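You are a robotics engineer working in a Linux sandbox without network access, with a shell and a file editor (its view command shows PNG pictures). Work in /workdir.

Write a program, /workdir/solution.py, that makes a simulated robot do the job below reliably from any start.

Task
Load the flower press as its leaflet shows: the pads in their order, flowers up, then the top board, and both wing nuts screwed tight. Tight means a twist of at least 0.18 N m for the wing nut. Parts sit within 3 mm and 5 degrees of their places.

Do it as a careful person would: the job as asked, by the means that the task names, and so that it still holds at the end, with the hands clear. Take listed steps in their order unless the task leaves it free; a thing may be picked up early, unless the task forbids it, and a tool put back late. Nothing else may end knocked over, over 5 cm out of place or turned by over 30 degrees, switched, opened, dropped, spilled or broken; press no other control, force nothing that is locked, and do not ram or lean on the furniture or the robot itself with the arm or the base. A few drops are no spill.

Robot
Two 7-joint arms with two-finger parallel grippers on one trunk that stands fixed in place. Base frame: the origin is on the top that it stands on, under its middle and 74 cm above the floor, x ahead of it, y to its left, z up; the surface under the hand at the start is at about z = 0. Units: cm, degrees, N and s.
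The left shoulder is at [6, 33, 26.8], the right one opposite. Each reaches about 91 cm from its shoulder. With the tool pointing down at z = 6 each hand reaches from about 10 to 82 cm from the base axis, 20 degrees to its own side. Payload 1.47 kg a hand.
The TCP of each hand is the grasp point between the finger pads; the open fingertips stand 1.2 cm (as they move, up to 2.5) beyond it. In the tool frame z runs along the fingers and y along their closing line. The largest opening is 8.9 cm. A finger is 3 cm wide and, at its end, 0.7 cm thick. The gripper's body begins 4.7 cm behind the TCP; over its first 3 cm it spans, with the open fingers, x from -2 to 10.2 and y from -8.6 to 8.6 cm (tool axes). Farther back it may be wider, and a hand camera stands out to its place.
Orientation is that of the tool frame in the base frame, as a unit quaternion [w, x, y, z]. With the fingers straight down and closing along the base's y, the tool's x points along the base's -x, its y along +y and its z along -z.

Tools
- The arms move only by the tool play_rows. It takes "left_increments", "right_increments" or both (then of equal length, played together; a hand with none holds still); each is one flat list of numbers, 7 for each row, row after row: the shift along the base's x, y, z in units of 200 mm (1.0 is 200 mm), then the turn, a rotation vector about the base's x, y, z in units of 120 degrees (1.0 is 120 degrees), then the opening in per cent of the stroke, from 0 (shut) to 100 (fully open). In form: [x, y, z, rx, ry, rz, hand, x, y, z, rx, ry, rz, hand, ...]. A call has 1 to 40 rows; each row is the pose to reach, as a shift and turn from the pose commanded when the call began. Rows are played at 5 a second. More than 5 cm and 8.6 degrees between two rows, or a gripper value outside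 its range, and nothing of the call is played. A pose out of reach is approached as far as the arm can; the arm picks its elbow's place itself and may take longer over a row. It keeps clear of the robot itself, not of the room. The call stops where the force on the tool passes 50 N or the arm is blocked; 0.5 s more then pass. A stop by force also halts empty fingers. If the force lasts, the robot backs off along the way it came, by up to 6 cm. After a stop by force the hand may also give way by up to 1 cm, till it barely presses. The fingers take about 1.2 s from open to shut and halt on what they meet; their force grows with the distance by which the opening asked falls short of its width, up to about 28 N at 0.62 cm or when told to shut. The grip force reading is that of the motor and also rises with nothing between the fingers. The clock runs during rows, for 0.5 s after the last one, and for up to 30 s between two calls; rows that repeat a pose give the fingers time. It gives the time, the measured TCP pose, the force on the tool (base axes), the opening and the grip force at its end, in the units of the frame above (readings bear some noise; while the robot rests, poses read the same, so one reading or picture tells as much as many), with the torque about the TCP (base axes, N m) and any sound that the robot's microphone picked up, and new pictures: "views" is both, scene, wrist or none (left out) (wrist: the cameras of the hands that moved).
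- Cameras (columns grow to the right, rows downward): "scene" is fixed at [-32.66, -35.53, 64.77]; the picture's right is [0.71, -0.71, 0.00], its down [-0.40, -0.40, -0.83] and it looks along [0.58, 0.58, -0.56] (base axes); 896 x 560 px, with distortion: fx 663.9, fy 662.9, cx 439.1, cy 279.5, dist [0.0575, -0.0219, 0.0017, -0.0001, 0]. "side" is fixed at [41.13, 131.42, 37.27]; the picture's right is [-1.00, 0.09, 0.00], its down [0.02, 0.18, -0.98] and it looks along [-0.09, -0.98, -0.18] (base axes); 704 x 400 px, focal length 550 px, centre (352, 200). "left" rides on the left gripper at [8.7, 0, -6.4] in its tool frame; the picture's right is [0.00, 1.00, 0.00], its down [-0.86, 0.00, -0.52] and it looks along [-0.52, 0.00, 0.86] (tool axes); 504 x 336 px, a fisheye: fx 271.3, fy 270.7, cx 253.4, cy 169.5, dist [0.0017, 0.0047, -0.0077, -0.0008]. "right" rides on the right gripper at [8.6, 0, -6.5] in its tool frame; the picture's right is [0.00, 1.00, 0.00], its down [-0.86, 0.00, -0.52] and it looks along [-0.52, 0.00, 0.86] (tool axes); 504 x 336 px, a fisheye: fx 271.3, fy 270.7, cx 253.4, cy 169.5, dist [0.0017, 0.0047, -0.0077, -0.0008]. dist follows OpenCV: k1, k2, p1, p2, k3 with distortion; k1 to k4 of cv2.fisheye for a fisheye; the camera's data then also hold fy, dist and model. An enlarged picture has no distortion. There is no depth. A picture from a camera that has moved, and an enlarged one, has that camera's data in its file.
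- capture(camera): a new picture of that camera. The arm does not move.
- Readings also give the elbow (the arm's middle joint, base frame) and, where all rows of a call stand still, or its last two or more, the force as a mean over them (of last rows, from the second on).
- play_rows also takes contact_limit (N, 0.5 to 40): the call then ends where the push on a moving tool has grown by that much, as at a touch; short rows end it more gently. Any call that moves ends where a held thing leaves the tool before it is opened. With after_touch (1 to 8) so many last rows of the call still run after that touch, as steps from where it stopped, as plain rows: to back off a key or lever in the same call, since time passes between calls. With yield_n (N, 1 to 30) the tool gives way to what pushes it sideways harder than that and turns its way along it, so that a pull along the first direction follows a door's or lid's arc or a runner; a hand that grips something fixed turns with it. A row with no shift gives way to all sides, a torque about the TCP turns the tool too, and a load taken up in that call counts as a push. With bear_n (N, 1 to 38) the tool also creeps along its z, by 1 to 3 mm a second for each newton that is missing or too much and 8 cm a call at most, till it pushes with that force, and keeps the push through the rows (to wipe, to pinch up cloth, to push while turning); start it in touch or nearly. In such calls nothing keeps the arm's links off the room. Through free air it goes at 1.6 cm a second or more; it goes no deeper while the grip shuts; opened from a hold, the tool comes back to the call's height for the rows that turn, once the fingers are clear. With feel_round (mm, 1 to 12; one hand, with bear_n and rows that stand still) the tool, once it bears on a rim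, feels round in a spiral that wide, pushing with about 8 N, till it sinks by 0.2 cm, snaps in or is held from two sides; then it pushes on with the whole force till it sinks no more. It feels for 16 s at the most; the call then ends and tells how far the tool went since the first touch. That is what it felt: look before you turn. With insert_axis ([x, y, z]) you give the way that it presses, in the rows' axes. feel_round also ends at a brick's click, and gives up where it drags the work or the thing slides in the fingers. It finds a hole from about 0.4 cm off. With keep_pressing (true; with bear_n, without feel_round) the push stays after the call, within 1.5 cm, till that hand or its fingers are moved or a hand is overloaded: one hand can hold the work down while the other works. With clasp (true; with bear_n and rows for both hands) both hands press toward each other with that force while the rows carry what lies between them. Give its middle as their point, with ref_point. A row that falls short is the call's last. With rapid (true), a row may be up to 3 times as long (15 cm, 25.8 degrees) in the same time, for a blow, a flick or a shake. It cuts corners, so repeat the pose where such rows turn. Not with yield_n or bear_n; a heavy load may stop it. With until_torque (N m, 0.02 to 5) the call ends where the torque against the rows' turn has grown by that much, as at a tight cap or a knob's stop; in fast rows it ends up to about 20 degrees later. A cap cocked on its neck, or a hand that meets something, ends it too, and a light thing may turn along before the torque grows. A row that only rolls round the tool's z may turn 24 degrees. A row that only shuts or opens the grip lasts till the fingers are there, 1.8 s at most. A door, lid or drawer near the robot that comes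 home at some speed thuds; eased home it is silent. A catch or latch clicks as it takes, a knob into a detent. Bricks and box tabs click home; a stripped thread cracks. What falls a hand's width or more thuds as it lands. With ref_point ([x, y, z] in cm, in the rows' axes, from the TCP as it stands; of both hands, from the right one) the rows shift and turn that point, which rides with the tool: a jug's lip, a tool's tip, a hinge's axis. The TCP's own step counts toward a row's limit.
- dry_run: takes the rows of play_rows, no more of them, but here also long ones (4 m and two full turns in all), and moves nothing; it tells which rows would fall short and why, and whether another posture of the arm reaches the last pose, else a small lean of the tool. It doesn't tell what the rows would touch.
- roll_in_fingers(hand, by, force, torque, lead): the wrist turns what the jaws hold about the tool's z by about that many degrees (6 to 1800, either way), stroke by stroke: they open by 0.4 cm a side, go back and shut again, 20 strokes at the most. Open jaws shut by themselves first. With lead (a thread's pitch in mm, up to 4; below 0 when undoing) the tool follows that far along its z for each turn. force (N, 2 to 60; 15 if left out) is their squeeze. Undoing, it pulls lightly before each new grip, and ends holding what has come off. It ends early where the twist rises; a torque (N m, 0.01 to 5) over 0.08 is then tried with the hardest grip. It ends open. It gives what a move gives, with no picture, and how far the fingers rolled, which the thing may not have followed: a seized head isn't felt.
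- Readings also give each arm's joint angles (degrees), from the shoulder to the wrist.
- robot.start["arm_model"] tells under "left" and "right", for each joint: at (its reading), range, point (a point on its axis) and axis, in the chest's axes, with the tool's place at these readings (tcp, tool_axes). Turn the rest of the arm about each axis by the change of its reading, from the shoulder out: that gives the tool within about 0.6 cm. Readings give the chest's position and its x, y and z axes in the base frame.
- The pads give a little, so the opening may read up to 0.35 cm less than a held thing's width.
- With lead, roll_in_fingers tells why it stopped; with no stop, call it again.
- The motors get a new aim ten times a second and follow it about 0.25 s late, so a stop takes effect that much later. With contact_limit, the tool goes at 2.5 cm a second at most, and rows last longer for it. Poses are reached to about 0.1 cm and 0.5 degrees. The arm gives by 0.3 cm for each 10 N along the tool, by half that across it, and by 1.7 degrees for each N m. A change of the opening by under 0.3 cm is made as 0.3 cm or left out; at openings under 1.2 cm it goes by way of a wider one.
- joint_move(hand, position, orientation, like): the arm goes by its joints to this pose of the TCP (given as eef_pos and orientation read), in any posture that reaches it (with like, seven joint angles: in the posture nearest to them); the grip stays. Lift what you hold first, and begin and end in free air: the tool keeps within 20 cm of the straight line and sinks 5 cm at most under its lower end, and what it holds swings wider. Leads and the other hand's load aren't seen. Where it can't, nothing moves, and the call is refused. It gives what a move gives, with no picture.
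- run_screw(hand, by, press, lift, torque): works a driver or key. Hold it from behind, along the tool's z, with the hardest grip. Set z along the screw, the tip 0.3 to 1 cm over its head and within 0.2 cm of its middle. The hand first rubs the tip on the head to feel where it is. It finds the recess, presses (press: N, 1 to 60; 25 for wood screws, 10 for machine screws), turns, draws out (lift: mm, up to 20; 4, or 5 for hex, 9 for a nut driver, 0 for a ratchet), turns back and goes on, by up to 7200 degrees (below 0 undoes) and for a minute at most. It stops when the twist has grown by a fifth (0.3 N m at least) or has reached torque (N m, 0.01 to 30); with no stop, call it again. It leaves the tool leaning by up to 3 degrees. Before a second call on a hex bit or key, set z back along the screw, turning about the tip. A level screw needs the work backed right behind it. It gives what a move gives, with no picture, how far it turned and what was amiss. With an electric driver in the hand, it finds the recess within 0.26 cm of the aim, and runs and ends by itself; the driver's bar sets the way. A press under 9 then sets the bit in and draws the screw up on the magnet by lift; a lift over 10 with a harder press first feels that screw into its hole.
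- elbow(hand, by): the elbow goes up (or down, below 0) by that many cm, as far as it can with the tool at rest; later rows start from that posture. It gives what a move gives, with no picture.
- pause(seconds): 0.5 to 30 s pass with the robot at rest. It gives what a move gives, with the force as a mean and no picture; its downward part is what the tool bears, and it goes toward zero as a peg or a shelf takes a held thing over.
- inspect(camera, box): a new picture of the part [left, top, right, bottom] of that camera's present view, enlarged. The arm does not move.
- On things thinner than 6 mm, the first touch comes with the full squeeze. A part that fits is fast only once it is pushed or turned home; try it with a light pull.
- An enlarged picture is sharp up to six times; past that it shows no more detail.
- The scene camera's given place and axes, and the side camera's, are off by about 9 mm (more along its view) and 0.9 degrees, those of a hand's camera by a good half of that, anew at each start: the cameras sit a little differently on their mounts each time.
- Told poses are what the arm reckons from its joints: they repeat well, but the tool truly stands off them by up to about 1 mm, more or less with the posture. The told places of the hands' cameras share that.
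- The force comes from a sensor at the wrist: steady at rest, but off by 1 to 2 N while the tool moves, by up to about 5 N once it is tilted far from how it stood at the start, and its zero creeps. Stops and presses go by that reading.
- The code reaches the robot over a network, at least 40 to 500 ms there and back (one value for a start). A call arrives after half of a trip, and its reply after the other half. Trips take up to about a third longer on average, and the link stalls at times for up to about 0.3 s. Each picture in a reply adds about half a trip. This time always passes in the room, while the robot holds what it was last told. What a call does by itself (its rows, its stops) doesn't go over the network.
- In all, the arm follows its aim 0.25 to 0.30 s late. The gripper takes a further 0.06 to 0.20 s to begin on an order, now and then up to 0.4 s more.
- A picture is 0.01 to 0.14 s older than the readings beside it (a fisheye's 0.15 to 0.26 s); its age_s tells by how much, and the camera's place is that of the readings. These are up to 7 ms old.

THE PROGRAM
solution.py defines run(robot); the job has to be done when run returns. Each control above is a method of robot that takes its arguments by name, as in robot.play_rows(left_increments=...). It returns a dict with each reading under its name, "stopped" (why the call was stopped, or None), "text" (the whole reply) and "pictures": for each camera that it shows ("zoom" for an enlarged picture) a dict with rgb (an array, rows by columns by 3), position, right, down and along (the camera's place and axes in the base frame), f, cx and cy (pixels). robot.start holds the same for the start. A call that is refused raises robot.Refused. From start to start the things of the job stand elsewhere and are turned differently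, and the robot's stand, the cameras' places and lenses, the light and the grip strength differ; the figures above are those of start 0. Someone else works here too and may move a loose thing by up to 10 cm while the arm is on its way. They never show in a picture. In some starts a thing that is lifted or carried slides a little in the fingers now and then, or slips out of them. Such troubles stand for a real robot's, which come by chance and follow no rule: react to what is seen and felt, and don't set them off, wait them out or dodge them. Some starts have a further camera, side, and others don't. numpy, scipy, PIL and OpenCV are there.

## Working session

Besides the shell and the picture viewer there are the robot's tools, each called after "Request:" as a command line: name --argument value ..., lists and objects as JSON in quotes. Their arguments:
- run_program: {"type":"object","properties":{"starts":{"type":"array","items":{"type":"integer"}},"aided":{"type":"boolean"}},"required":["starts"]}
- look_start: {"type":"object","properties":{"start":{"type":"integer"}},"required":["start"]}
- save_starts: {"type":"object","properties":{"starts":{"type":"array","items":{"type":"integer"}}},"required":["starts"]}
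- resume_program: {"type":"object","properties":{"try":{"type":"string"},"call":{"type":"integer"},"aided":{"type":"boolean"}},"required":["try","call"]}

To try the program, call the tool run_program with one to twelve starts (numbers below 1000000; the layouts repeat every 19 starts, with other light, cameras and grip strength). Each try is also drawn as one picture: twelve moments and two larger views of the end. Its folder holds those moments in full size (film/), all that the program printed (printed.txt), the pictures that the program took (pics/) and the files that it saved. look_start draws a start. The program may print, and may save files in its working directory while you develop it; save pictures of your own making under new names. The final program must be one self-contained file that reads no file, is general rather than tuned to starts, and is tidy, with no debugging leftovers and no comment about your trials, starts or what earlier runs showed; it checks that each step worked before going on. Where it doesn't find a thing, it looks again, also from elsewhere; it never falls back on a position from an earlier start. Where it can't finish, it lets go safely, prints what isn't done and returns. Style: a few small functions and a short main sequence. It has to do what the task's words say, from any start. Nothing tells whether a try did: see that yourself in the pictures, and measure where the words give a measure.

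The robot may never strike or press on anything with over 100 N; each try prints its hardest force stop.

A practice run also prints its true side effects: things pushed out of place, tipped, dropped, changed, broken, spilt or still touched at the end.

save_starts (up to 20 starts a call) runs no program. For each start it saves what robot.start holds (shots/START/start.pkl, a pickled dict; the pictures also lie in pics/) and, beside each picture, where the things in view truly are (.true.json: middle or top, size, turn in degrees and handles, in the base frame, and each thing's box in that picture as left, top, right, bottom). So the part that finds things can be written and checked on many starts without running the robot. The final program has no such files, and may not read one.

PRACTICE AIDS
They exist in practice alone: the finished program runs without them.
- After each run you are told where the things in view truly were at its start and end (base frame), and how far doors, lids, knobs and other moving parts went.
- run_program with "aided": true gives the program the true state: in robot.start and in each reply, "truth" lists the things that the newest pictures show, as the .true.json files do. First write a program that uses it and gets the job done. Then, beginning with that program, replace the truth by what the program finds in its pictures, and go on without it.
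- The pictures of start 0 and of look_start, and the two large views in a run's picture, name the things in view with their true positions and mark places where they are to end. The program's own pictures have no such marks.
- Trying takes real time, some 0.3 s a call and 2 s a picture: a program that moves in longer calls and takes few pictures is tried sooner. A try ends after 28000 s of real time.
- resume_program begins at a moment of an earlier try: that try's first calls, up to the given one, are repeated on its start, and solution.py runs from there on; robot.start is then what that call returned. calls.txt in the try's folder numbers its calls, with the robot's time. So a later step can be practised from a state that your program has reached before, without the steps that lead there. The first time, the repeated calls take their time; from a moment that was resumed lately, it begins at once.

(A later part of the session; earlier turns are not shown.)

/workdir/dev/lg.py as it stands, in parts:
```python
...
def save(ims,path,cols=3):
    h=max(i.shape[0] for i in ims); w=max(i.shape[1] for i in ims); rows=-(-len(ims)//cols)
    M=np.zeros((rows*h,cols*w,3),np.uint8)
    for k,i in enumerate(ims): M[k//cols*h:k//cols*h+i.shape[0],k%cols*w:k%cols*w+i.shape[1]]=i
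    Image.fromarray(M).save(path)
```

```bash
cd /workdir; ls runs/054_start114/pics | grep png | tr '\n' ' ' | cut -c1-3000; awk '{printf "%s:%d:%s ", $1,$2,substr($4,1,2)} NR%20==0{print ""}' runs/054_start114/calls.txt | sed -n 27,30p
```

```text
000_left.png 000_right.png 000_scene.png 000_side.png 006_left.png 011_left.png 016_left.png 019_left.png 023_left.png 028_zoom.png 033_zoom.png 039_left.png 059_left.png 063_left.png 068_left.png 073_left.png 076_left.png 081_zoom.png 086_zoom.png 092_left.png 100_left.png 110_left.png 116_left.png 125_left.png 130_left.png 134_left.png 138_left.png 141_left.png 146_zoom.png 150_zoom.png 157_left.png 167_left.png 176_left.png 182_left.png 194_left.png 197_left.png 201_left.png 204_left.png 209_left.png 214_zoom.png 218_zoom.png 224_left.png 232_left.png 241_left.png 246_left.png 255_left.png 264_left.png 268_left.png 275_left.png 284_left.png 288_zoom.png 296_zoom.png 306_zoom.png 352_left.png 356_zoom.png 371_left.png 375_left.png 379_left.png 382_left.png 386_left.png 391_zoom.png 394_zoom.png 397_zoom.png 406_left.png 411_left.png 414_left.png 417_left.png 420_left.png 424_zoom.png 427_zoom.png 431_zoom.png 436_zoom.png 447_left.png 452_left.png 456_left.png 459_left.png 462_left.png 466_zoom.png 469_zoom.png 473_zoom.png 477_zoom.png 485_left.png 488_left.png 492_left.png 495_left.png 498_left.png 503_zoom.png 506_zoom.png 509_zoom.png 513_zoom.png 521_left.png 525_left.png 529_left.png 534_left.png 537_left.png 541_zoom.png 544_zoom.png 547_zoom.png 551_zoom.png 560_left.png 564_left.png 568_left.png 571_left.png 575_left.png 579_zoom.png 582_zoom.png 586_zoom.png 591_zoom.png 601_left.png 605_left.png 609_left.png 612_left.png 616_left.png 620_zoom.png 623_zoom.png 626_zoom.png 631_zoom.png 643_left.png 647_left.png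 651_left.png 654_left.png 658_left.png 662_zoom.png 665_zoom.png 669_zoom.png 674_zoom.png 685_left.png 689_left.png 693_left.png 696_left.png 700_left.png 704_zoom.png 707_zoom.png 710_zoom.png 715_zoom.png 724_left.png 729_left.png 732_left.png 736_left.png 742_left.png 746_left.png 749_left.png 752_left.png 755_left.png 760_left.png 764_left.png 768_left.png 771_left.png 775_left.png 780_left.png 783_left.png 787_left.png 790_left.png 794_left.png 800_left.png 805_left.png 808_left.png 811_left.png 816_left.png 820_left.png 823_left.png 826_left.png 830_left.png 
521:862:jo 522:864:jo 523:865:pa 524:865:ca 525:875:jo 526:878:jo 527:879:pa 528:879:in 529:882:jo 530:883:pa 531:883:in 532:887:jo 533:888:pa 534:888:in 535:891:pl 536:893:pl 537:896:jo 538:897:pa 539:897:in 540:900:pl 
541:903:pl 542:908:pl 543:909:pl 544:911:pl 545:912:jo 546:914:jo 547:916:jo 548:918:pa 549:918:ca 550:920:jo 551:922:jo 552:923:pa 553:923:ca 554:925:jo 555:927:jo 556:928:pa 557:928:ca 558:932:jo 559:933:pa 560:933:ca 
561:937:jo 562:938:pa 563:938:ca 564:951:jo 565:953:jo 566:954:pa 567:954:in 568:957:jo 569:958:pa 570:958:in 571:963:jo 572:964:pa 573:964:in 574:968:pl 575:969:pl 576:973:jo 577:974:pa 578:974:in 579:978:pl 580:980:pl 
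581:985:pl 582:986:pl 583:988:pl 584:989:jo 585:991:jo 586:992:jo 587:994:jo 588:995:pa 589:995:ca 590:997:jo 591:999:jo 592:1000:pa 593:1000:ca 594:1002:jo 595:1003:jo 596:1004:pa 597:1005:ca 598:1008:jo 599:1009:pa 600:1009:ca 
```

```bash
cd /workdir/runs/054_start114/pics; python3 - <<'E'
from PIL import Image, ImageDraw
names='356_zoom 379_left 397_zoom 431_zoom 436_zoom 456_left 473_zoom 477_zoom 509_zoom 513_zoom 529_left 547_zoom 551_zoom 568_left 586_zoom 591_zoom 609_left 626_zoom 631_zoom 651_left'.split()
W,H=380,300
M=Image.new('RGB',(W*5,H*4))
for i,n in enumerate(names):
    im=Image.open(n+'.png').convert('RGB'); im.thumbnail((W,H)); ImageDraw.Draw(im).text((4,4),n,fill=(255,255,0)); M.paste(im,(i%5*W,i//5*H))
M.save('/workdir/dev/m.png')
E
```

```text
(no output)
```

View /workdir/dev/m.png

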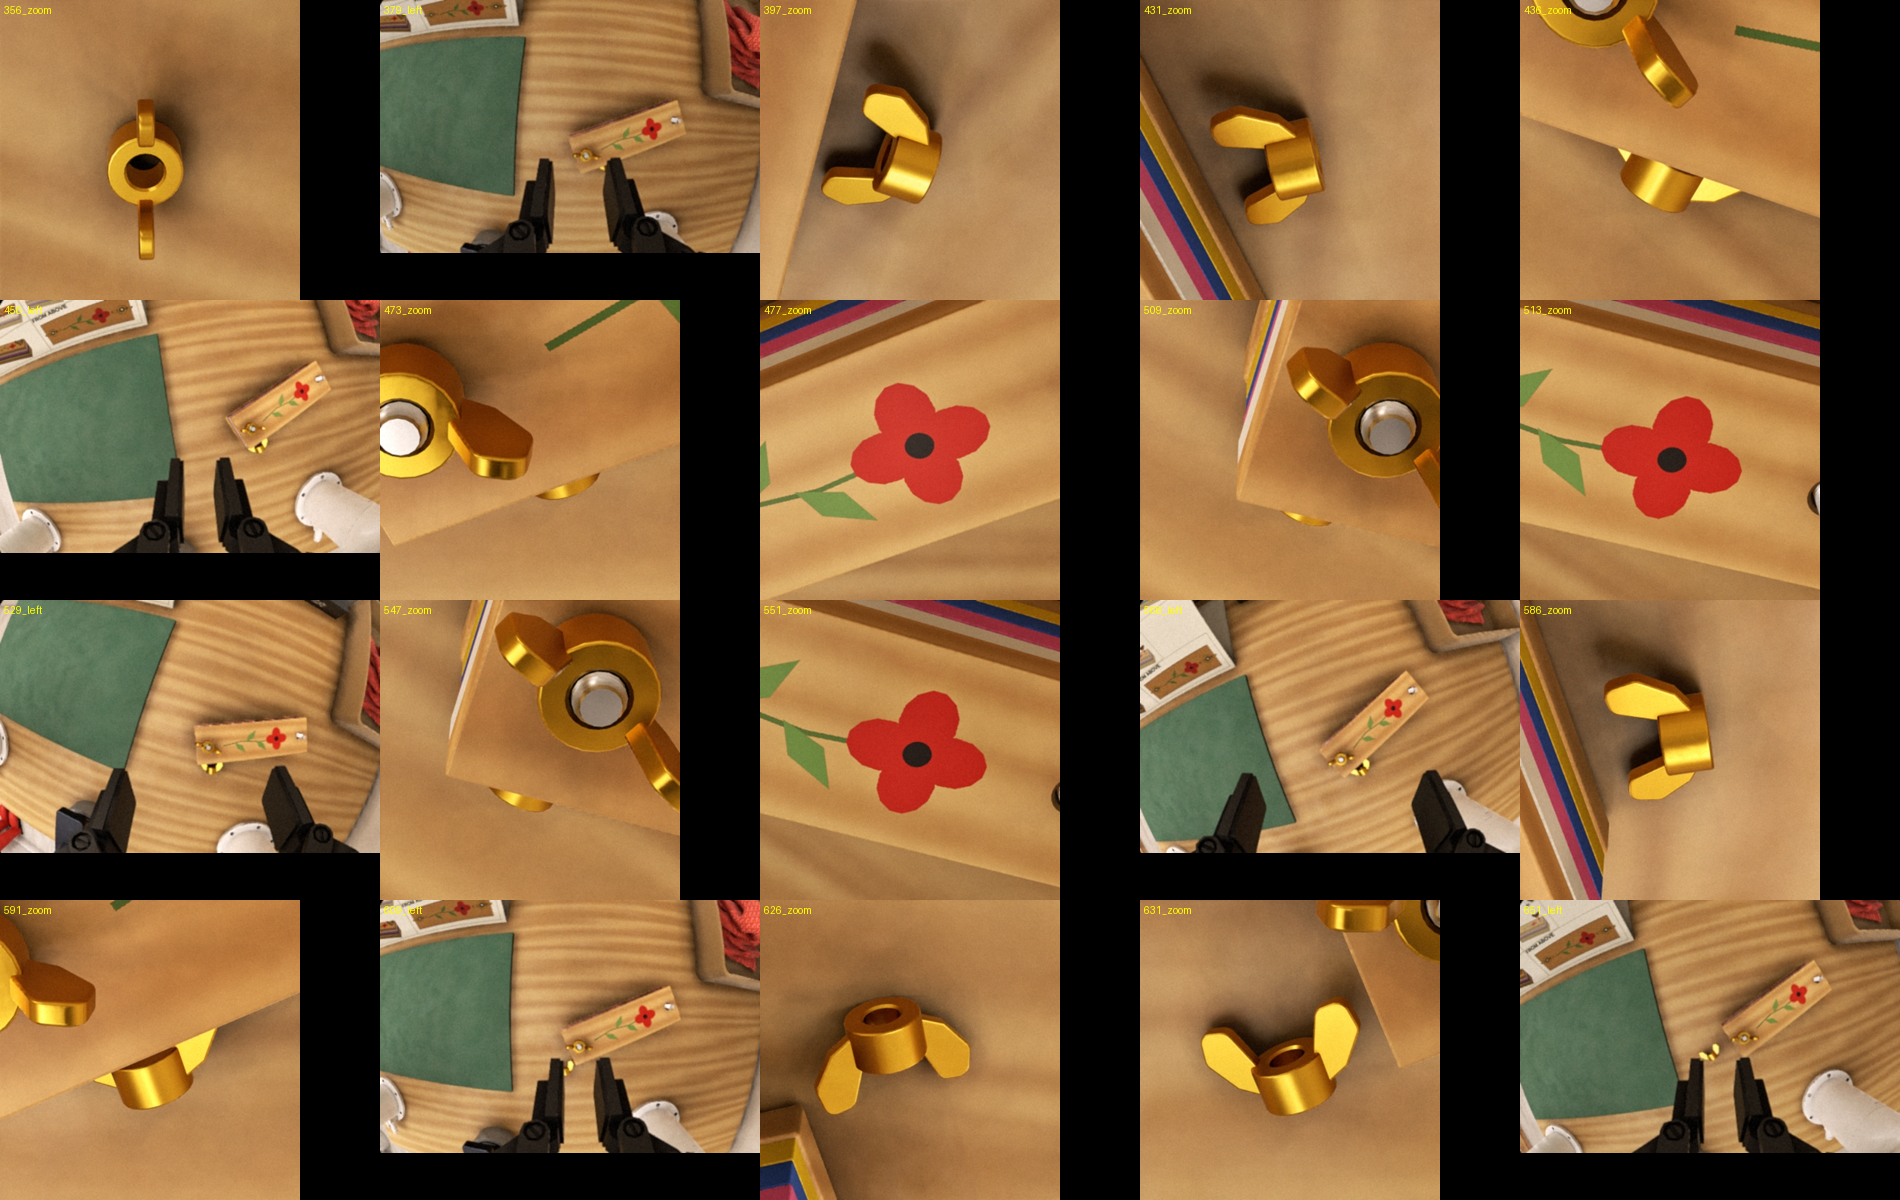

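```bash
cd /workdir/runs/054_start114/pics; python3 - <<'E'
from PIL import Image, ImageDraw
names='669_zoom 674_zoom 689_left 693_left 707_zoom 710_zoom 715_zoom 724_left 729_left 732_left'.split()
W,H=380,300
M=Image.new('RGB',(W*5,H*2))
for i,n in enumerate(names):
    im=Image.open(n+'.png').convert('RGB'); im.thumbnail((W,H)); ImageDraw.Draw(im).text((4,4),n,fill=(255,255,0)); M.paste(im,(i%5*W,i//5*H))
M.save('/workdir/dev/m.png')
E
awk '{printf "%s:%d:%s ", $1,$2,substr($4,1,2)} NR%20==0{print ""}' ../calls.txt | sed -n 31,35p; cat 715_zoom.json | head -30
```

```text
601:1011:jo 602:1013:jo 603:1014:pa 604:1014:ca 605:1028:jo 606:1029:jo 607:1030:pa 608:1030:in 609:1033:jo 610:1034:pa 611:1035:in 612:1038:jo 613:1039:pa 614:1040:in 615:1043:pl 616:1044:pl 617:1051:jo 618:1052:pa 619:1052:in 620:1055:pl 
621:1058:pl 622:1063:pl 623:1064:pl 624:1067:pl 625:1068:jo 626:1070:jo 627:1072:jo 628:1074:jo 629:1076:pa 630:1076:ca 631:1078:jo 632:1080:jo 633:1081:pa 634:1081:ca 635:1084:jo 636:1085:jo 637:1086:pa 638:1086:ca 639:1090:jo 640:1091:pa 
641:1091:ca 642:1094:jo 643:1095:pa 644:1095:ca 645:1107:jo 646:1108:jo 647:1109:pa 648:1110:in 649:1112:jo 650:1113:pa 651:1113:in 652:1117:jo 653:1118:pa 654:1118:in 655:1122:pl 656:1123:pl 657:1128:jo 658:1129:pa 659:1129:in 660:1132:pl 
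661:1135:pl 662:1140:pl 663:1141:pl 664:1142:pl 665:1144:jo 666:1146:jo 667:1147:pa 668:1147:ca 669:1149:jo 670:1150:jo 671:1152:pa 672:1152:ca 673:1155:jo 674:1156:pa 675:1156:ca 676:1158:jo 677:1161:jo 678:1162:pa 679:1162:ca 680:1172:pl 
681:1172:pl 682:1175:jo 683:1178:jo 684:1179:pa 685:1179:ca 686:1181:jo 687:1183:jo 688:1184:pa 689:1184:ca 690:1186:jo 691:1187:pa 692:1187:ca 693:1190:jo 694:1191:pa 695:1191:ca 696:1194:jo 697:1195:pa 698:1195:ca 699:1206:pl 700:1206:pl 
{"position": [30.84, -11.89, 20.53], "right": [0.0001, -1.0, 0.0006], "down": [-0.8562, 0.0002, 0.5165], "along": [-0.5165, -0.0006, -0.8562], "f": 1512.8, "cx": 225.0, "cy": 461.8, "age_s": 0.152}
```

View /workdir/dev/m.png

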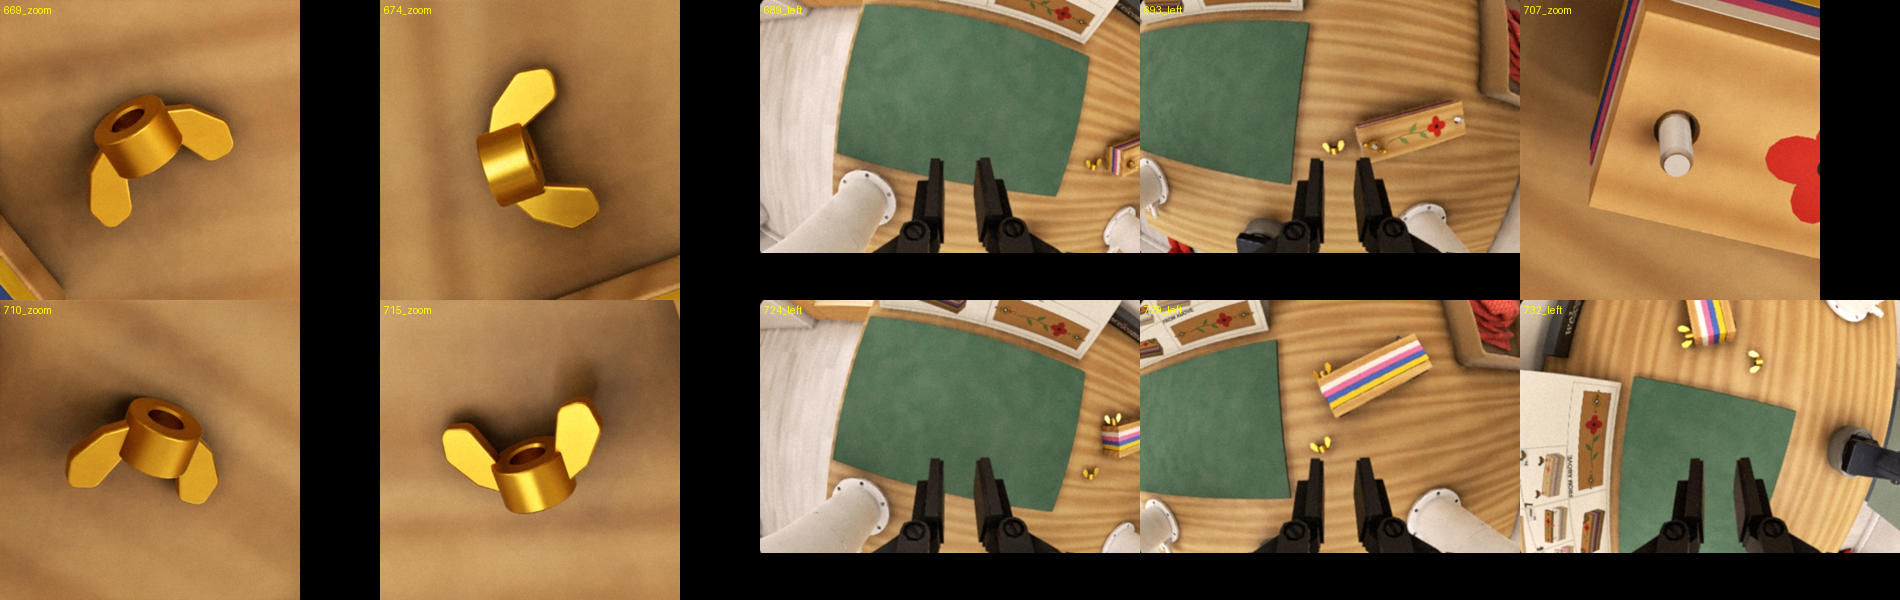

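```bash
cd /workdir/dev; cat p1_geo.py; cat t68.py | head -60
```

```text
"""Loads a flower press: four pads in the leaflet's order, the top board, then both wing nuts.

The left hand does the work. The right hand fetches what lies too near the left arm, helps to turn a slab
over, and holds the press while a nut is tightened. Units are cm, degrees and N; poses are 4 x 4 matrices.
"""
from collections import namedtuple
from contextlib import suppress
from functools import partial
from itertools import product
from operator import itemgetter

import cv2
import numpy as np
from numpy.linalg import inv, norm
from scipy.ndimage import median_filter
from scipy.spatial.transform import Rotation

LENGTH, WIDTH, HOLE, BOLT_TIP, MAT_HEIGHT = 18.0, 5.6, 7.4, 8.0, 0.8
WHITE, WOOD = (222, 220, 214), (192, 156, 96)
Kind = namedtuple("Kind", "thickness body face petal")
KINDS = {
    "press base": Kind(1.6, WOOD, WOOD, WOOD),
    "buttercup pad": Kind(0.9, (213, 195, 48), WHITE, (216, 191, 35)),
    "cornflower pad": Kind(0.9, (77, 117, 192), WHITE, (72, 105, 200)),
    "dog rose pad": Kind(0.9, (211, 116, 162), WHITE, (219, 143, 172)),
    "plain pad": Kind(0.9, WHITE, WHITE, WHITE),
    "top board": Kind(1.2, WOOD, WOOD, (178, 42, 34)),
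}
BASE, *ORDER = KINDS
LOOSE, LYING, FLAT, HELD = np.array([[2, 2, 1, 10, 10, 10], [2, 2, 0.5, 2, 2, 10],
                                     [2, 2, 0.003, 0.02, 0.02, 10], [2, 0.5, 1, 1.5, 10, 1.5]])


class Setback(Exception):
    """A step did not work out."""


def need(condition, trouble):
    if not condition:
        raise Setback(trouble)


# ---------------------------------------------------------------- geometry

def pose(position=(0, 0, 0), axes=np.eye(3)):
    T = np.eye(4)
    T[:3, :3], T[:3, 3] = axes, position
    return T


def shift(x=0, y=0, z=0):
    return pose((x, y, z))


def turn(x=0, y=0, z=0):
    return pose(axes=Rotation.from_rotvec([x, y, z], degrees=True).as_matrix())


def facing(yaw, lean=0):
    """The tool pointing down, with its camera toward the yaw and raised by the lean."""
    return turn(z=yaw) @ turn(x=180) @ turn(y=lean)


def raised(T, z):
    return shift(z=max(0, z - T[2, 3])) @ T


def twist(T):
    return np.r_[T[:3, 3], Rotation.from_matrix(T[:3, :3]).as_rotvec(degrees=True)]


def carry(T, points):
    return np.asarray(points) @ T[:3, :3].T + T[:3, 3]


def apart(A, B):
    return norm(A[:3, 3] - B[:3, 3])


def offset(A, B):
    """The shift and the turn that lead from pose A to pose B, in the base's axes."""
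    return np.r_[B[:3, 3] - A[:3, 3], twist(B @ inv(A))[3:]]


def differ(A, B):
    return apart(A, B) > 1.2 or norm(offset(A, B)[3:]) > 4


def heading(vector):
    return np.degrees(np.arctan2(vector[1], vector[0]))


def tilt(T):
    return np.degrees(np.arccos(np.clip(T[2, 2], -1, 1)))


def wrap(angle):
    return (angle + 180) % 360 - 180


def grid(*axes):
    return np.stack(np.meshgrid(*axes, indexing="ij"), -1).astype(float)


def rectangle(length, width):
    return np.array([[1, 1], [-1, 1], [-1, -1], [1, -1]]) * [length / 2, width / 2]


def circle(radius, x=0, corners=24):
    angles = np.linspace(0, 2 * np.pi, corners, endpoint=False)
    return np.c_[x + radius * np.cos(angles), radius * np.sin(angles)]


class Shape:
    """Convex solids, with sample points on their edges and on the lines drawn on them."""

    def __init__(self, spacing):
        self.spacing, self.solids, self.edges = spacing, [], np.zeros((0, 5, 3))

    def edge(self, a, b, face, other, sharp=True, T=np.eye(4)):
        count = max(1, round(norm(b - a) / self.spacing))
        points = carry(T, a + np.outer((np.arange(count) + 0.5) / count, b - a))
        vectors = np.array([(b - a) / norm(b - a), face, other]) @ T[:3, :3].T
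        self.edges = np.r_[self.edges, [[point, *vectors, [sharp] * 3] for point in points]]

    def marking(self, outline, z, up=1):
        corners = np.c_[outline, np.full(len(outline), z)]
        for a, b in zip(corners, np.roll(corners, -1, 0)):
            self.edge(a, b, (0, 0, up), (0, 0, up))
        return self

    def prism(self, outline, low, high, T=np.eye(4), rims=True):
        up = np.array([0, 0, 1.0])
        corners = np.c_[outline, np.zeros(len(outline))]
        sides = np.cross(np.roll(corners, -1, 0) - corners, up)
        sides /= norm(sides, axis=1, keepdims=True)
        for a, b, side, last in zip(corners, np.roll(corners, -1, 0), sides, np.roll(sides, 1, 0)):
            self.edge(a + low * up, a + high * up, side, last, side @ last < 0.1, T)
            for z, face in ((low, -up), (high, up)) if rims else ():
                self.edge(a + z * up, b + z * up, side, face, True, T)
        normals = np.r_[sides, [up, -up]]
        self.solids.append(np.c_[normals, np.r_[-(sides * corners).sum(1), -high, low]] @ inv(T))
        return self

    def entry(self, eye, points):
        """At what share of the way from the eye to each point the shape begins, else 1; in the shape's frame."""
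        first = np.ones(len(points))
        for planes in self.solids:
            rate = (points - eye) @ planes[:, :3].T
            at = -(planes[:, :3] @ eye + planes[:, 3] + 0.02) / np.where(rate == 0, 1e-9, rate)
            enter, leave = np.where(rate < 0, at, 0).max(1), np.where(rate >= 0, at, 1).min(1)
            first = np.minimum(first, np.where(enter < leave, enter, 1))
        return first

    def outline(self, T, eye):
        """The points and directions of the edges that show from the eye, in the shape's frame."""
        eye = carry(inv(T), eye)
        points, directions, face, other, sharp = self.edges.transpose(1, 0, 2)
        slants = ((eye - points) * [face, other]).sum(2) / norm(eye - points, axis=1)
        shown = np.where(sharp[:, 0], slants.max(0) > 0.25, slants.prod(0) < 0)
        shown[shown] = self.entry(eye, points[shown]) == 1
        return points[shown], directions[shown]


def stack_height(layers):
    return sum(KINDS[name].thickness for name in layers)


def stack_shape(layers):
    """Slabs on top of each other. Origin in the middle of the underside, x toward the flowers' heads."""
    top = stack_height(layers)
    shape = Shape(0.6).prism(rectangle(LENGTH, WIDTH), 0, top)
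    if KINDS[layers[-1]].body != KINDS[layers[-1]].face:
        shape.marking(rectangle(12.0, 5.0), top)
    for x in (-HOLE, HOLE):
        if layers[0] == BASE:
            shape.prism(circle(0.4, x), top, BOLT_TIP - 0.3, rims=False).marking(circle(0.3, x, 12), BOLT_TIP)
        else:
            shape.marking(circle(0.5, x, 12), top).marking(circle(0.5, x, 12), 0, -1)
    return shape


def nut_shape():
    """Origin in the middle of the underside, x along the wings."""
    shape = Shape(0.2).prism(circle(0.88), 0, 1.08).marking(circle(0.44), 1.08).marking(circle(0.44), 0, -1)
    wing = np.array([[0.73, 0.29], [1.36, 0.64], [1.9, 1.48], [1.75, 2.07], [1.51, 2.16], [1.12, 2.11], [0.68, 1.08]])
    for side in (0, 180):
        shape.prism(wing, -0.175, 0.175, turn(z=side) @ turn(x=90))
    return shape


def finger_reach(gap):
    """How far the fingertips stand beyond the TCP."""
    return np.sqrt(30.25 - (gap / 2 - 0.87) ** 2) - 2.99


def finger_shape(gap):
    shape = Shape(9)
    for side in (-1, 1):
        for thickness, end in ((1.0, finger_reach(gap) + 0.1), (2.6, finger_reach(gap) - 2.4)):
            shape.prism(rectangle(3.3, thickness) + [0, side * (gap + thickness - 0.1) / 2], -6, end, rims=False)
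    return shape


def grounded(shape, T, z):
    """The pose T, raised or lowered till the shape's lowest point is at z."""
    return shift(z=z - carry(T, shape.edges[:, 0])[:, 2].min()) @ T


class Part:
    """A shape at a pose; the spread says how far a fit may take it from there."""

    def __init__(self, name, shape, T, spread=LOOSE):
        self.name, self.shape, self.pose, self.spread = name, shape, T, spread

    @property
    def points(self):
        return carry(self.pose, self.shape.edges[:, 0])

    @property
    def middle(self):
        return self.points.mean(0)

    def entry(self, eye, points):
        return self.shape.entry(carry(inv(self.pose), eye), carry(inv(self.pose), points))

exec(open('/workdir/dev/t66.py').read().split("if __name__=='__main__'")[0])
def rel(self,part,grasps,goals):
    p=self.plan(part,grasps,goals,(self.left,self.right)); self.goal=p and p[2]
Bench.relocate=rel
class Done(Exception): pass
def pk(self,*a,**k): raise Done
Bench.pick=pk
for k in map(int,sys.argv[1:]):
    b=staged(k); out=[]; t=time.time()
    if k==0:
        for a,T in((b.left,MEETING['left']),(b.right,MEETING['right'])): print(T[:3],a.posture(T),a.posture(T@shift(z=-8)),a.forward(a.resting)[0][:3,3])
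    for n in ORDER:
        if n in b.slabs:
            s=b.slabs[n]
            if n!='plain pad':
                s.pose=s.pose@shift(z=KINDS[n].thickness)@turn(x=180); res='FAIL'
                for i in range(4):
                    try: b.turn_over(s)
                    except Done: res=str(i); break
                    b.set_aside(s,SLAB_GRASPS + FACE_DOWN_GRASPS + EDGE_GRASPS)
                    if b.goal is None: res='drag'; break
                    s.pose=b.goal
                out.append('%s:%s(%d,%d)'%(n[:4],res,*s.pose[:2,3]))
            b.slabs.pop(n)
        b.layers=b.layers+[n]; b.press.shape=stack_shape(b.layers)
    print(k,'%.0fs'%(time.time()-t),b.press.pose[:2,3],*out,flush=True)
```

```bash
cd /workdir/dev; cat p3_find.py; cat drop.py
```

```text
# ---------------------------------------------------------------- finding the parts

CELL = 0.2
FLOOR = grid(np.arange(2, 52, CELL), np.arange(-36, 62, CELL), [0])[:, :, 0]
FACE = Shape(1.0).marking(rectangle(LENGTH, WIDTH), 0)
FACE.marking(rectangle(LENGTH, WIDTH)[[1, 2]], 0).marking(rectangle(LENGTH, WIDTH)[[3, 0]], 0)
SLABS = {name: stack_shape([name]) for name in KINDS}
NUT = nut_shape()
BOLT = Shape(0.15).prism(circle(0.4), -1.6, -0.25, rims=False).marking(circle(0.3), 0)


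def lookup(chart, points):
    """The values of a chart over FLOOR under the points."""
    cells = np.round((points[..., :2] - FLOOR[0, 0, :2]) / CELL).astype(int)
    return chart[np.clip(cells[..., 0], 0, chart.shape[0] - 1), np.clip(cells[..., 1], 0, chart.shape[1] - 1)]


def widen(chart, by):
    size = 2 * round(by / CELL) + 1
    return cv2.dilate(np.float32(chart), cv2.getStructuringElement(cv2.MORPH_ELLIPSE, (size, size)))


def height_chart(parts):
    heights, sky = np.zeros(FLOOR.shape[:2]), np.array([0, 0, 1e5])
    for part in parts:
        near = norm(FLOOR[..., :2] - part.pose[:2, 3], axis=2) < LENGTH * 0.7
        heights[near] = np.maximum(heights[near], sky[2] * (1 - part.entry(sky, FLOOR[near])))
    return heights


def find_ground(views):
    """The level of the table and of the green craft board, as a chart over FLOOR."""
    floor = FLOOR + [0, 0, MAT_HEIGHT]
    layers = [np.where(view.shows(floor)[..., None], view.colours(floor), np.nan) for view in views]
    red, green, blue = np.moveaxis(np.ma.median(np.ma.masked_invalid(layers), 0).filled(0), -1, 0)
    mask = np.uint8((green > 1.18 * red) & (green > blue) & (blue > 0.55 * green))
    _, labels, stats, _ = cv2.connectedComponentsWithStats(cv2.morphologyEx(mask, cv2.MORPH_OPEN, np.ones((3, 3))))
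    cells = np.argwhere((labels > 0) & (stats[labels, cv2.CC_STAT_AREA] > 12 / CELL ** 2))
    need(len(cells), "the craft board is not in sight")
    corners = cv2.boxPoints(cv2.minAreaRect(np.int32(cells[:, ::-1])))
    return cv2.fillConvexPoly(np.zeros_like(mask), np.int32(corners * 16), 1, shift=4) * MAT_HEIGHT


def lay_flat(part, ground, tolerance):
    """Holds the part to the ground in later fits, if that bears it level and it lies about so."""
    level = shift(*part.pose[:2, 3]) @ turn(z=heading(part.pose[:, 0])) @ turn(x=180 * (tilt(part.pose) > 90))
    height = lookup(ground, part.points).max()
    level, borne = grounded(part.shape, level, height), lookup(ground, level[:2, 3] + circle(1.5)).min() == height
    flat = borne and abs(carry(level, part.shape.edges[:, 0]) - part.points).max() < tolerance
    if flat:
        part.pose, part.spread = level, FLAT
    return flat


def identify(views, face, others=(), names=KINDS):
    """Tells by its colours which slab shows a face at this pose, and which way round it lies: (misfit, name, pose)."""
    spots = (grid([-8.4, -6.7, 6.7, 8.4], [-2, -1.3, 1.3, 2]), grid([-5.5, -3, -1, 1], [-2.1, 2.1]),
             circle(0.75, 3.4), circle(0.75, -3.4))
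    colours = []
    for spot in spots:
        points = carry(face, np.c_[spot.reshape(-1, 2), np.full(spot.size // 2, 0.05)])
        seen = np.concatenate([view.colours(points)[view.shows(points, others)] for view in views])
        colours.append(np.median(seen, 0) if len(seen) else [np.nan] * 3)
    options = []
    for name in names:
        thickness, body, card, petal = KINDS[name]
        for expected, doubt, T in (([body, card, petal, card], 0, shift(z=-thickness)),
                                   ([body, card, card, petal], 0, shift(z=-thickness) @ turn(z=180)),
                                   ([body] * 4, 0.02, turn(x=180))):
            ratios = np.ma.masked_invalid(np.log(np.add(colours, 50) / np.add(expected, 50)))
            options.append((doubt + (ratios.std() + ratios.mask.mean() / 3 if ratios.count() else 1), name, face @ T))
    return min(options, key=itemgetter(0))


def find_faces(view, level=1.6):
    """Poses of what looks like a slab's upper face, about flat and near this level."""
    centre = pose(view.onto(carry(view.tool, [7, 0, 0]), level))
    faces = []
    for score, T in search(view, FACE, [centre @ turn(z=a) for a in range(0, 180, 3)], 28, CELL, 300):
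        if score > 0.76 and all(apart(T, other) > 4 for other in faces):
            faces.append(T)
    return faces


def appraise(views, face, spread=LOOSE):
    """Names and fits the slab with this upper face: (merit, part)."""
    for reach in (0.8, 0.5):
        misfit, name, T = identify(views, face)
        part = Part(name, SLABS[name], T, spread)
        share = fit([part], views, reach)
        face = part.pose @ inv(T) @ face
    return share - 2 * misfit, part


def refit(part, views, others=()):
    """Fits a slab or stack, if need be from several poses near its own; returns the share of its edges found."""
    best, nudges = (-1, None), product((0, -0.6, 0.6), (0, -6, 6))
    ray = (part.middle - views[0].eye) / norm(part.middle - views[0].eye)
    if part.spread is HELD:
        starts = [part.pose @ shift(x) for x in sorted(range(-7, 8), key=abs)]
    elif part.spread is FLAT:
        starts = [part.pose @ shift(y=step) @ turn(z=angle / 2) for step, angle in nudges]
    else:
        starts = [pose(step * ray) @ part.pose @ turn(x=angle) for step, angle in nudges]
    for part.pose in starts + [part.pose @ shift(x) for x in (-1.3, 1.3)]:
        fit([part], views, 0.8, others)
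        best = max(best, (fit([part], views, 0.3, others), part.pose), key=itemgetter(0))
        if best[0] > (0.72 if part.spread is LOOSE else 0.85):
            break
    share, part.pose = best
    return share


def settle(part, views, ground, others=()):
    """Fits a slab or stack, flat on the ground unless it clearly lies otherwise; returns the share of edges found."""
    start, part.spread = part.pose, LOOSE
    share = refit(part, views, others)
    options = [] if lay_flat(part, ground, 0.5) else [(share - 0.15, part.pose, LOOSE)]
    for part.pose in (start, part.pose):
        if lay_flat(part, ground, 0.7):
            options.append((refit(part, views, others), part.pose, FLAT))
    _, part.pose, part.spread = ranked(options)[0]
    return fit([part], views, 0.3, others)


def calibrate(views, mount, ground):
    """Finds the camera's offset from the slabs that the views show, and from the levels that they lie on."""
    parts, matches = {}, []
    for merit, part, view in ranked((*appraise([v], face, LYING), v) for v in views for face in find_faces(v)):
        first = parts.get(part.name, part)
        if merit > 0.35 and apart(first.pose, part.pose) < 2.5:
            parts[part.name], m = first, match(view, part, 0.2)
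            way = np.sign(first.pose[:3, 0] @ part.pose[:3, 0])
            matches.append(m._replace(part=first, points=m.points * [way, way, 1]))
    need(len(parts) > 2, "too few parts are in sight")
    for tolerance in (1, 0.3, 0.1):
        solve(matches, {part: part.pose for part in parts.values()}, tolerance, mount)
    need(sum(lay_flat(part, ground, 2.5) for part in parts.values()) > 1, "too few parts lie flat")
    for tolerance in (1, 0.3):
        solve(matches, {part: part.pose for part in parts.values()}, tolerance, mount)
    return fit(list(parts.values()), views, 0.3, mount=mount)


def find_slabs(views, levels, leaflet):
    """The best candidate for each kind of slab, by name. What shows beyond this x is a picture on the leaflet."""
    faces, slabs = [], {}
    for view, level in product(views, levels):
        faces += [T for T in find_faces(view, level) if all(apart(T, other) > 0.5 for other in faces)]
    for merit, part in ranked(appraise(views, face) for face in faces):
        wanted = merit > 0.2 and part.middle[0] < leaflet and part.name not in slabs
        if wanted and refit(part, views, list(slabs.values())) > 0.5:
            slabs[part.name] = part
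    return slabs


def rests(part, heights, tolerance):
    """Whether the part lies on what the chart shows, neither sunk into it nor floating over it."""
    gaps = part.points[:, 2] - lookup(heights, part.points)
    return np.percentile(gaps, 10) > -tolerance and gaps.min() < tolerance


def find_tumbled(views, name, spot, heights, others):
    """The slab of this name near the spot, however it lies, or None. The last two views are close ones."""
    turns = [turn(z=yaw) @ turn(x=roll) for yaw, roll in product(range(0, 180, 4), range(0, 360, 20))]
    faces, found = (shift(z=KINDS[name].thickness), turn(x=180)), [(0.5, None)]
    for view, z in product(views[-2:], (1, 3, 5.5, 8)):
        hits = search(view, SLABS[name], [shift(*spot[:2], z) @ T for T in turns], 12, 0.25, 200)
        slabs = [Part(name, SLABS[name], T) for _, T in hits]
        for slab in [slab for slab in slabs if rests(slab, heights, 1.5)][:10]:
            fit([slab], views, 0.8, others)
            sides = [identify(views, slab.pose @ face, [slab, *others], [name]) for face in faces]
            misfit, _, slab.pose = min(sides, key=itemgetter(0))
            found.append(((fit([slab], views, 0.4, others) - 2 * misfit) * rests(slab, heights, 0.5), slab))
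    return ranked(found)[0][1]


def find_nut_spots(views, parts, levels):
    """Places above the levels where the views agree on a small thing yellower than its surroundings, best first."""
    points = FLOOR + (np.nan_to_num(levels) + 0.7)[..., None] * [0, 0, 1]
    shown = np.array([view.shows(points, parts) for view in views]) & np.isfinite(levels)
    red, green, blue = np.moveaxis([view.colours(points) + 10 for view in views], -1, 0)
    yellow = np.maximum(100 * np.log((red + green) / blue), 20)
    usual = np.max([median_filter(yellow, size) for size in ((1, 45, 1), (1, 1, 45))], 0)
    brass = shown * np.clip((yellow - 20 - usual) / 30, 0, 1)
    near, far = (cv2.GaussianBlur(brass.sum(0) / (shown.sum(0) + 0.5), (0, 0), r / CELL) for r in (0.7, 2.5))
    votes = np.float32(near - 1.5 * far)
    peaks = (votes == widen(votes, 1.5)) & (votes > 0.05)
    return points[peaks][np.argsort(-votes[peaks])]


def rest_on(nut, view, levels, tolerance=0.7):
    """Size tells distance only roughly: slides the nut along the line of sight onto a level that is near."""
    rise = min(np.array(levels) - nut.points[:, 2].min(), key=abs)
    if abs(rise) < tolerance:
        nut.pose = pose(view.onto(nut.middle, nut.middle[2] + rise) - nut.middle) @ nut.pose


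def locate(part, view, poses, radius, others=(), keep=6):
    """Puts a small part where it fits best within the radius of the poses; returns the share of its edges found."""
    best = (0, part.pose)
    for _, part.pose in search(view, part.shape, poses, radius, 0.07, keep):
        fit([part], [view], 0.35, others)
        best = max(best, (fit([part], [view], 0.12, others), part.pose), key=itemgetter(0))
    share, part.pose = best
    return share


def turned_about(T):
    return [T @ turn(z=angle) for angle in (0, -4, 4)]


def find_nut(view, spot, ground, others):
    """The nut near this spot, however it lies, or None."""
    upright = [turn(z=a) for a in range(0, 180, 6)]
    tipped = [turn(z=a) @ turn(y=b) @ turn(z=c) for a, b, c in
              product(range(0, 360, 20), range(20, 160, 20), range(0, 180, 22))]
    found = [(0.62, None)]
    for turns in (upright, tipped):
        nut = Part("wing nut", NUT, pose(spot))
        found.append((locate(nut, view, [pose(spot) @ T @ shift(z=-1) for T in turns], 1.6, others, 10), nut))
        rest_on(nut, view, lookup(ground, nut.points))
        if found[-1][0] > 0.66:
            break
    return ranked(found)[0][1]

# ======== drop a held slab near the press and log the views (development only)
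def _run(robot):
    b = Bench(robot); a = b.left; a.opening = 4.6
    P = b.press.pose; side = np.sign((inv(P) @ a.tool)[1, 3])
    if 'dy' in _P: a.move(shift(*(P[:3, 1] * side * (_P['dy'] - 8.5) + P[:3, 0] * _P.get('dx', 0))) @ a.aim)
    b.dropped = a.tool; a.grip(7.5); a.rise(); b.known = False
    if _P.get('go'):
        name = ORDER[len(b.layers) - 1]
        print('Not done: ', _old_attempt(b, partial(load, name=name))); return
    views = []
    for x, y, yaw, lean in TOUR:
        a.travel(shift(x, y, 26) @ facing(yaw, lean)); views.append(a.look())
    b.ground = find_ground(views)
    b.look_at(P[:3, 3] + [0, 0, 10])
    t = _TRUTH[ORDER[len(b.layers) - 1]]; print('Not done:', t['centre'], t['yaw'], t['tilt'])
```

```bash
cd /workdir/dev; cat t66.py; sed -n 1,200p p2_see.py | head -80; ls; grep -l "drag" ../runs/0[34]*/trace.txt | wc -l
```

```text
import sys
exec(open('/workdir/dev/t20.py').read().split("if __name__")[0])
def staged(k):
    b=bench_for(k); plan=b.plan(b.press,BOLT_GRASPS,b.places(b.press)[:80],(b.left,b.right))
    p=b.press
    ok=p.pose[0,3]>22 and norm(p.points[:,:2]-b.left.foot,axis=1).min()>22 and np.ptp(lookup(b.ground,p.points))==0
    if plan and not ok: b.press.pose=plan[2]
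    return b
if __name__=='__main__':
  for k in map(int,sys.argv[1:]):
    b=staged(k); out=[]; t=time.time()
    for n in ORDER:
        if n in b.slabs:
            s=b.slabs[n]
            if n!='plain pad':
                P=b.turning_places(s); out.append('%s:%d%s'%(n[:4],len(P),[(int(T[0,3]),int(T[1,3]),round(heading(T[:,0]))) for T in P[:1]]))
            b.slabs.pop(n)
        b.layers=b.layers+[n]; b.press.shape=stack_shape(b.layers)
    print(k,'%.0fs'%(time.time()-t),b.press.pose[:2,3],*out,flush=True)

# ---------------------------------------------------------------- seeing

MOUNT = np.array([0.3, 0.3, 0.3, 0.5, 0.5, 0.5])
Match = namedtuple("Match", "view part points pixels normals weights")


class View:
    """A picture of a hand camera. The mount is that camera's measured offset, in the tool's axes."""

    def __init__(self, picture, tool, gap, mount):
        self.lens, self.tool, self.mount, self.fingers = picture, tool, mount, finger_shape(gap)
        self.image = cv2.GaussianBlur(np.float32(picture["rgb"]), (0, 0), 0.7)
        axes = Rotation.from_matrix(np.array([picture[k] for k in ("right", "down", "along")]).T)
        self.told = inv(tool) @ pose(picture["position"], axes.as_matrix())

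    @property
    def eye(self):
        return carry(self.tool, self.told[:3, 3] + self.mount[:3])

    def project(self, points):
        lens = self.lens
        local = (points - self.eye) @ (self.tool @ turn(*self.mount[3:]) @ self.told)[:3, :3]
        scale = 1 / np.maximum(local[..., 2], 1e-3)
        if lens.get("model") == "fisheye":
            off = norm(local[..., :2], axis=-1) + 1e-9
            angle = np.arctan2(off, local[..., 2])
            scale = angle * np.polyval([*lens["dist"][::-1], 1], np.minimum(angle, 1.2) ** 2) / off
        return local[..., :2] * scale[..., None] * [lens["f"], lens.get("fy", lens["f"])] + [lens["cx"], lens["cy"]]

    def shows(self, points, parts=()):
        pixels = self.project(points)
        shown = ((pixels > 3) & (pixels < np.array(self.image.shape[1::-1]) - 4)).all(-1)
        for part in (Part("fingers", self.fingers, self.tool), *parts):
            shown[shown] = part.entry(self.eye, points[shown]) == 1
        return shown

    def sample(self, pixels):
        return cv2.remap(self.image, np.float32(pixels), None, cv2.INTER_LINEAR, borderMode=cv2.BORDER_REPLICATE)

    def colours(self, points):
        return self.sample(self.project(points).reshape(-1, points.shape[-2], 2)).reshape(points.shape)

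    def onto(self, points, z):
        """Where the lines of sight through the points meet the level z."""
        rays = points - self.eye
        return self.eye + rays * (z - self.eye[2]) / rays[..., 2:]


def match(view, part, reach, others=()):
    """Looks for a step in colour across each edge of the part, within reach (cm) of where it should be."""
    points, directions = part.shape.outline(part.pose, view.eye)
    shown = view.shows(carry(part.pose, points), [other for other in others if other is not part])
    points, directions = points[shown], directions[shown]
    if len(points) < 8:
        return Match(view, part, points[:0], np.zeros((0, 2)), np.zeros((0, 2)), np.zeros(0))
    pixels = view.project(carry(part.pose, points))
    along = view.project(carry(part.pose, points + 0.01 * directions)) - pixels
    along /= norm(along, axis=1, keepdims=True) + 1e-12
    normals = along[:, ::-1] * [1, -1]
    reach = max(1.5, reach * view.lens["f"] / norm(part.pose[:3, 3] - view.eye))
    steps = np.arange(-round(reach) * 2 - 4, round(reach) * 2 + 5) / 2
    lines = pixels[:, None] + steps[:, None] * normals[:, None]
    profile = sum(view.sample(lines + k * along[:, None]) for k in (-1, 0, 1)) / 3
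    slope = norm(profile[:, 2:] - profile[:, :-2], axis=2)
    left, middle, right = slope[:, :-2], slope[:, 1:-1], slope[:, 2:]
    peaks = np.sqrt(middle) * (middle > left) * (middle >= right) * np.exp(-(steps[2:-2] / reach) ** 2)
    best = np.arange(len(points)), peaks.argmax(1)
    fine = (right - left)[best] / np.maximum((2 * middle - left - right)[best], 1e-6) / 4
    found = pixels + (steps[2:-2][best[1]] + np.clip(fine, -0.25, 0.25))[:, None] * normals
    return Match(view, part, points, found, normals, np.clip(middle[best] / 8 - 0.3, 0, 1) * (peaks[best] > 0))


def misses(m):
    return ((m.pixels - m.view.project(carry(m.part.pose, m.points))) * m.normals).sum(1)


def solve(matches, priors, tolerance, mount=None):
    """Moves the parts, and the camera's mount if it is given, so that their edges meet the matches."""
    slots = {part: slice(6 * i, 6 * i + 6) for i, part in enumerate(priors)}
bak19
bak44
bak46
bak48
bak53
bak54
build.sh
clean.py
drop.py
e1.py
e10.py
e11.py
e12.py
e13.py
e14.py
e15.py
e2.py
e3.py
e4.py
e5.py
e6.py
e7.py
e70.py
e71.py
e72.py
e73.py
e8.py
e9.py
ed.py
harness.py
heldnuts.pkl
heldslabs.pkl
lg.py
m.png
m0.pkl
mont.py
nut7.pkl
nutcases.pkl
nutcases2.pkl
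off.py
p1_geo.py
p2_see.py
p3_find.py
p4_arm.py
p5_job.py
preset.py
preset.txt
presscases.pkl
recheck.py
t1.py
t10.py
t11.py
t2.py
t20.py
t21.py
t3.py
t30.py
t31.py
t32.py
t33.py
t34.py
t35.py
t36.py
t37.py
t38.py
t39.py
t4.py
t40.py
t41.py
t42.py
t43.py
t44.py
t45.py
t46.py
t47.py
t48.py
t49.py
t5.py
t50.py
t51.py
t52.py
t53.py
t54.py
t55.py
t56.py
t57.py
t6.py
t60.py
t61.py
t62.py
t63.py
t64.py
t65.py
t66.py
t67.py
t68.py
t69.py
t7.py
t70.py
t71.py
t72.py
t73.py
t8.py
t9.py
tr.sh
tries2.py
vis.py
xlib.py
10
```

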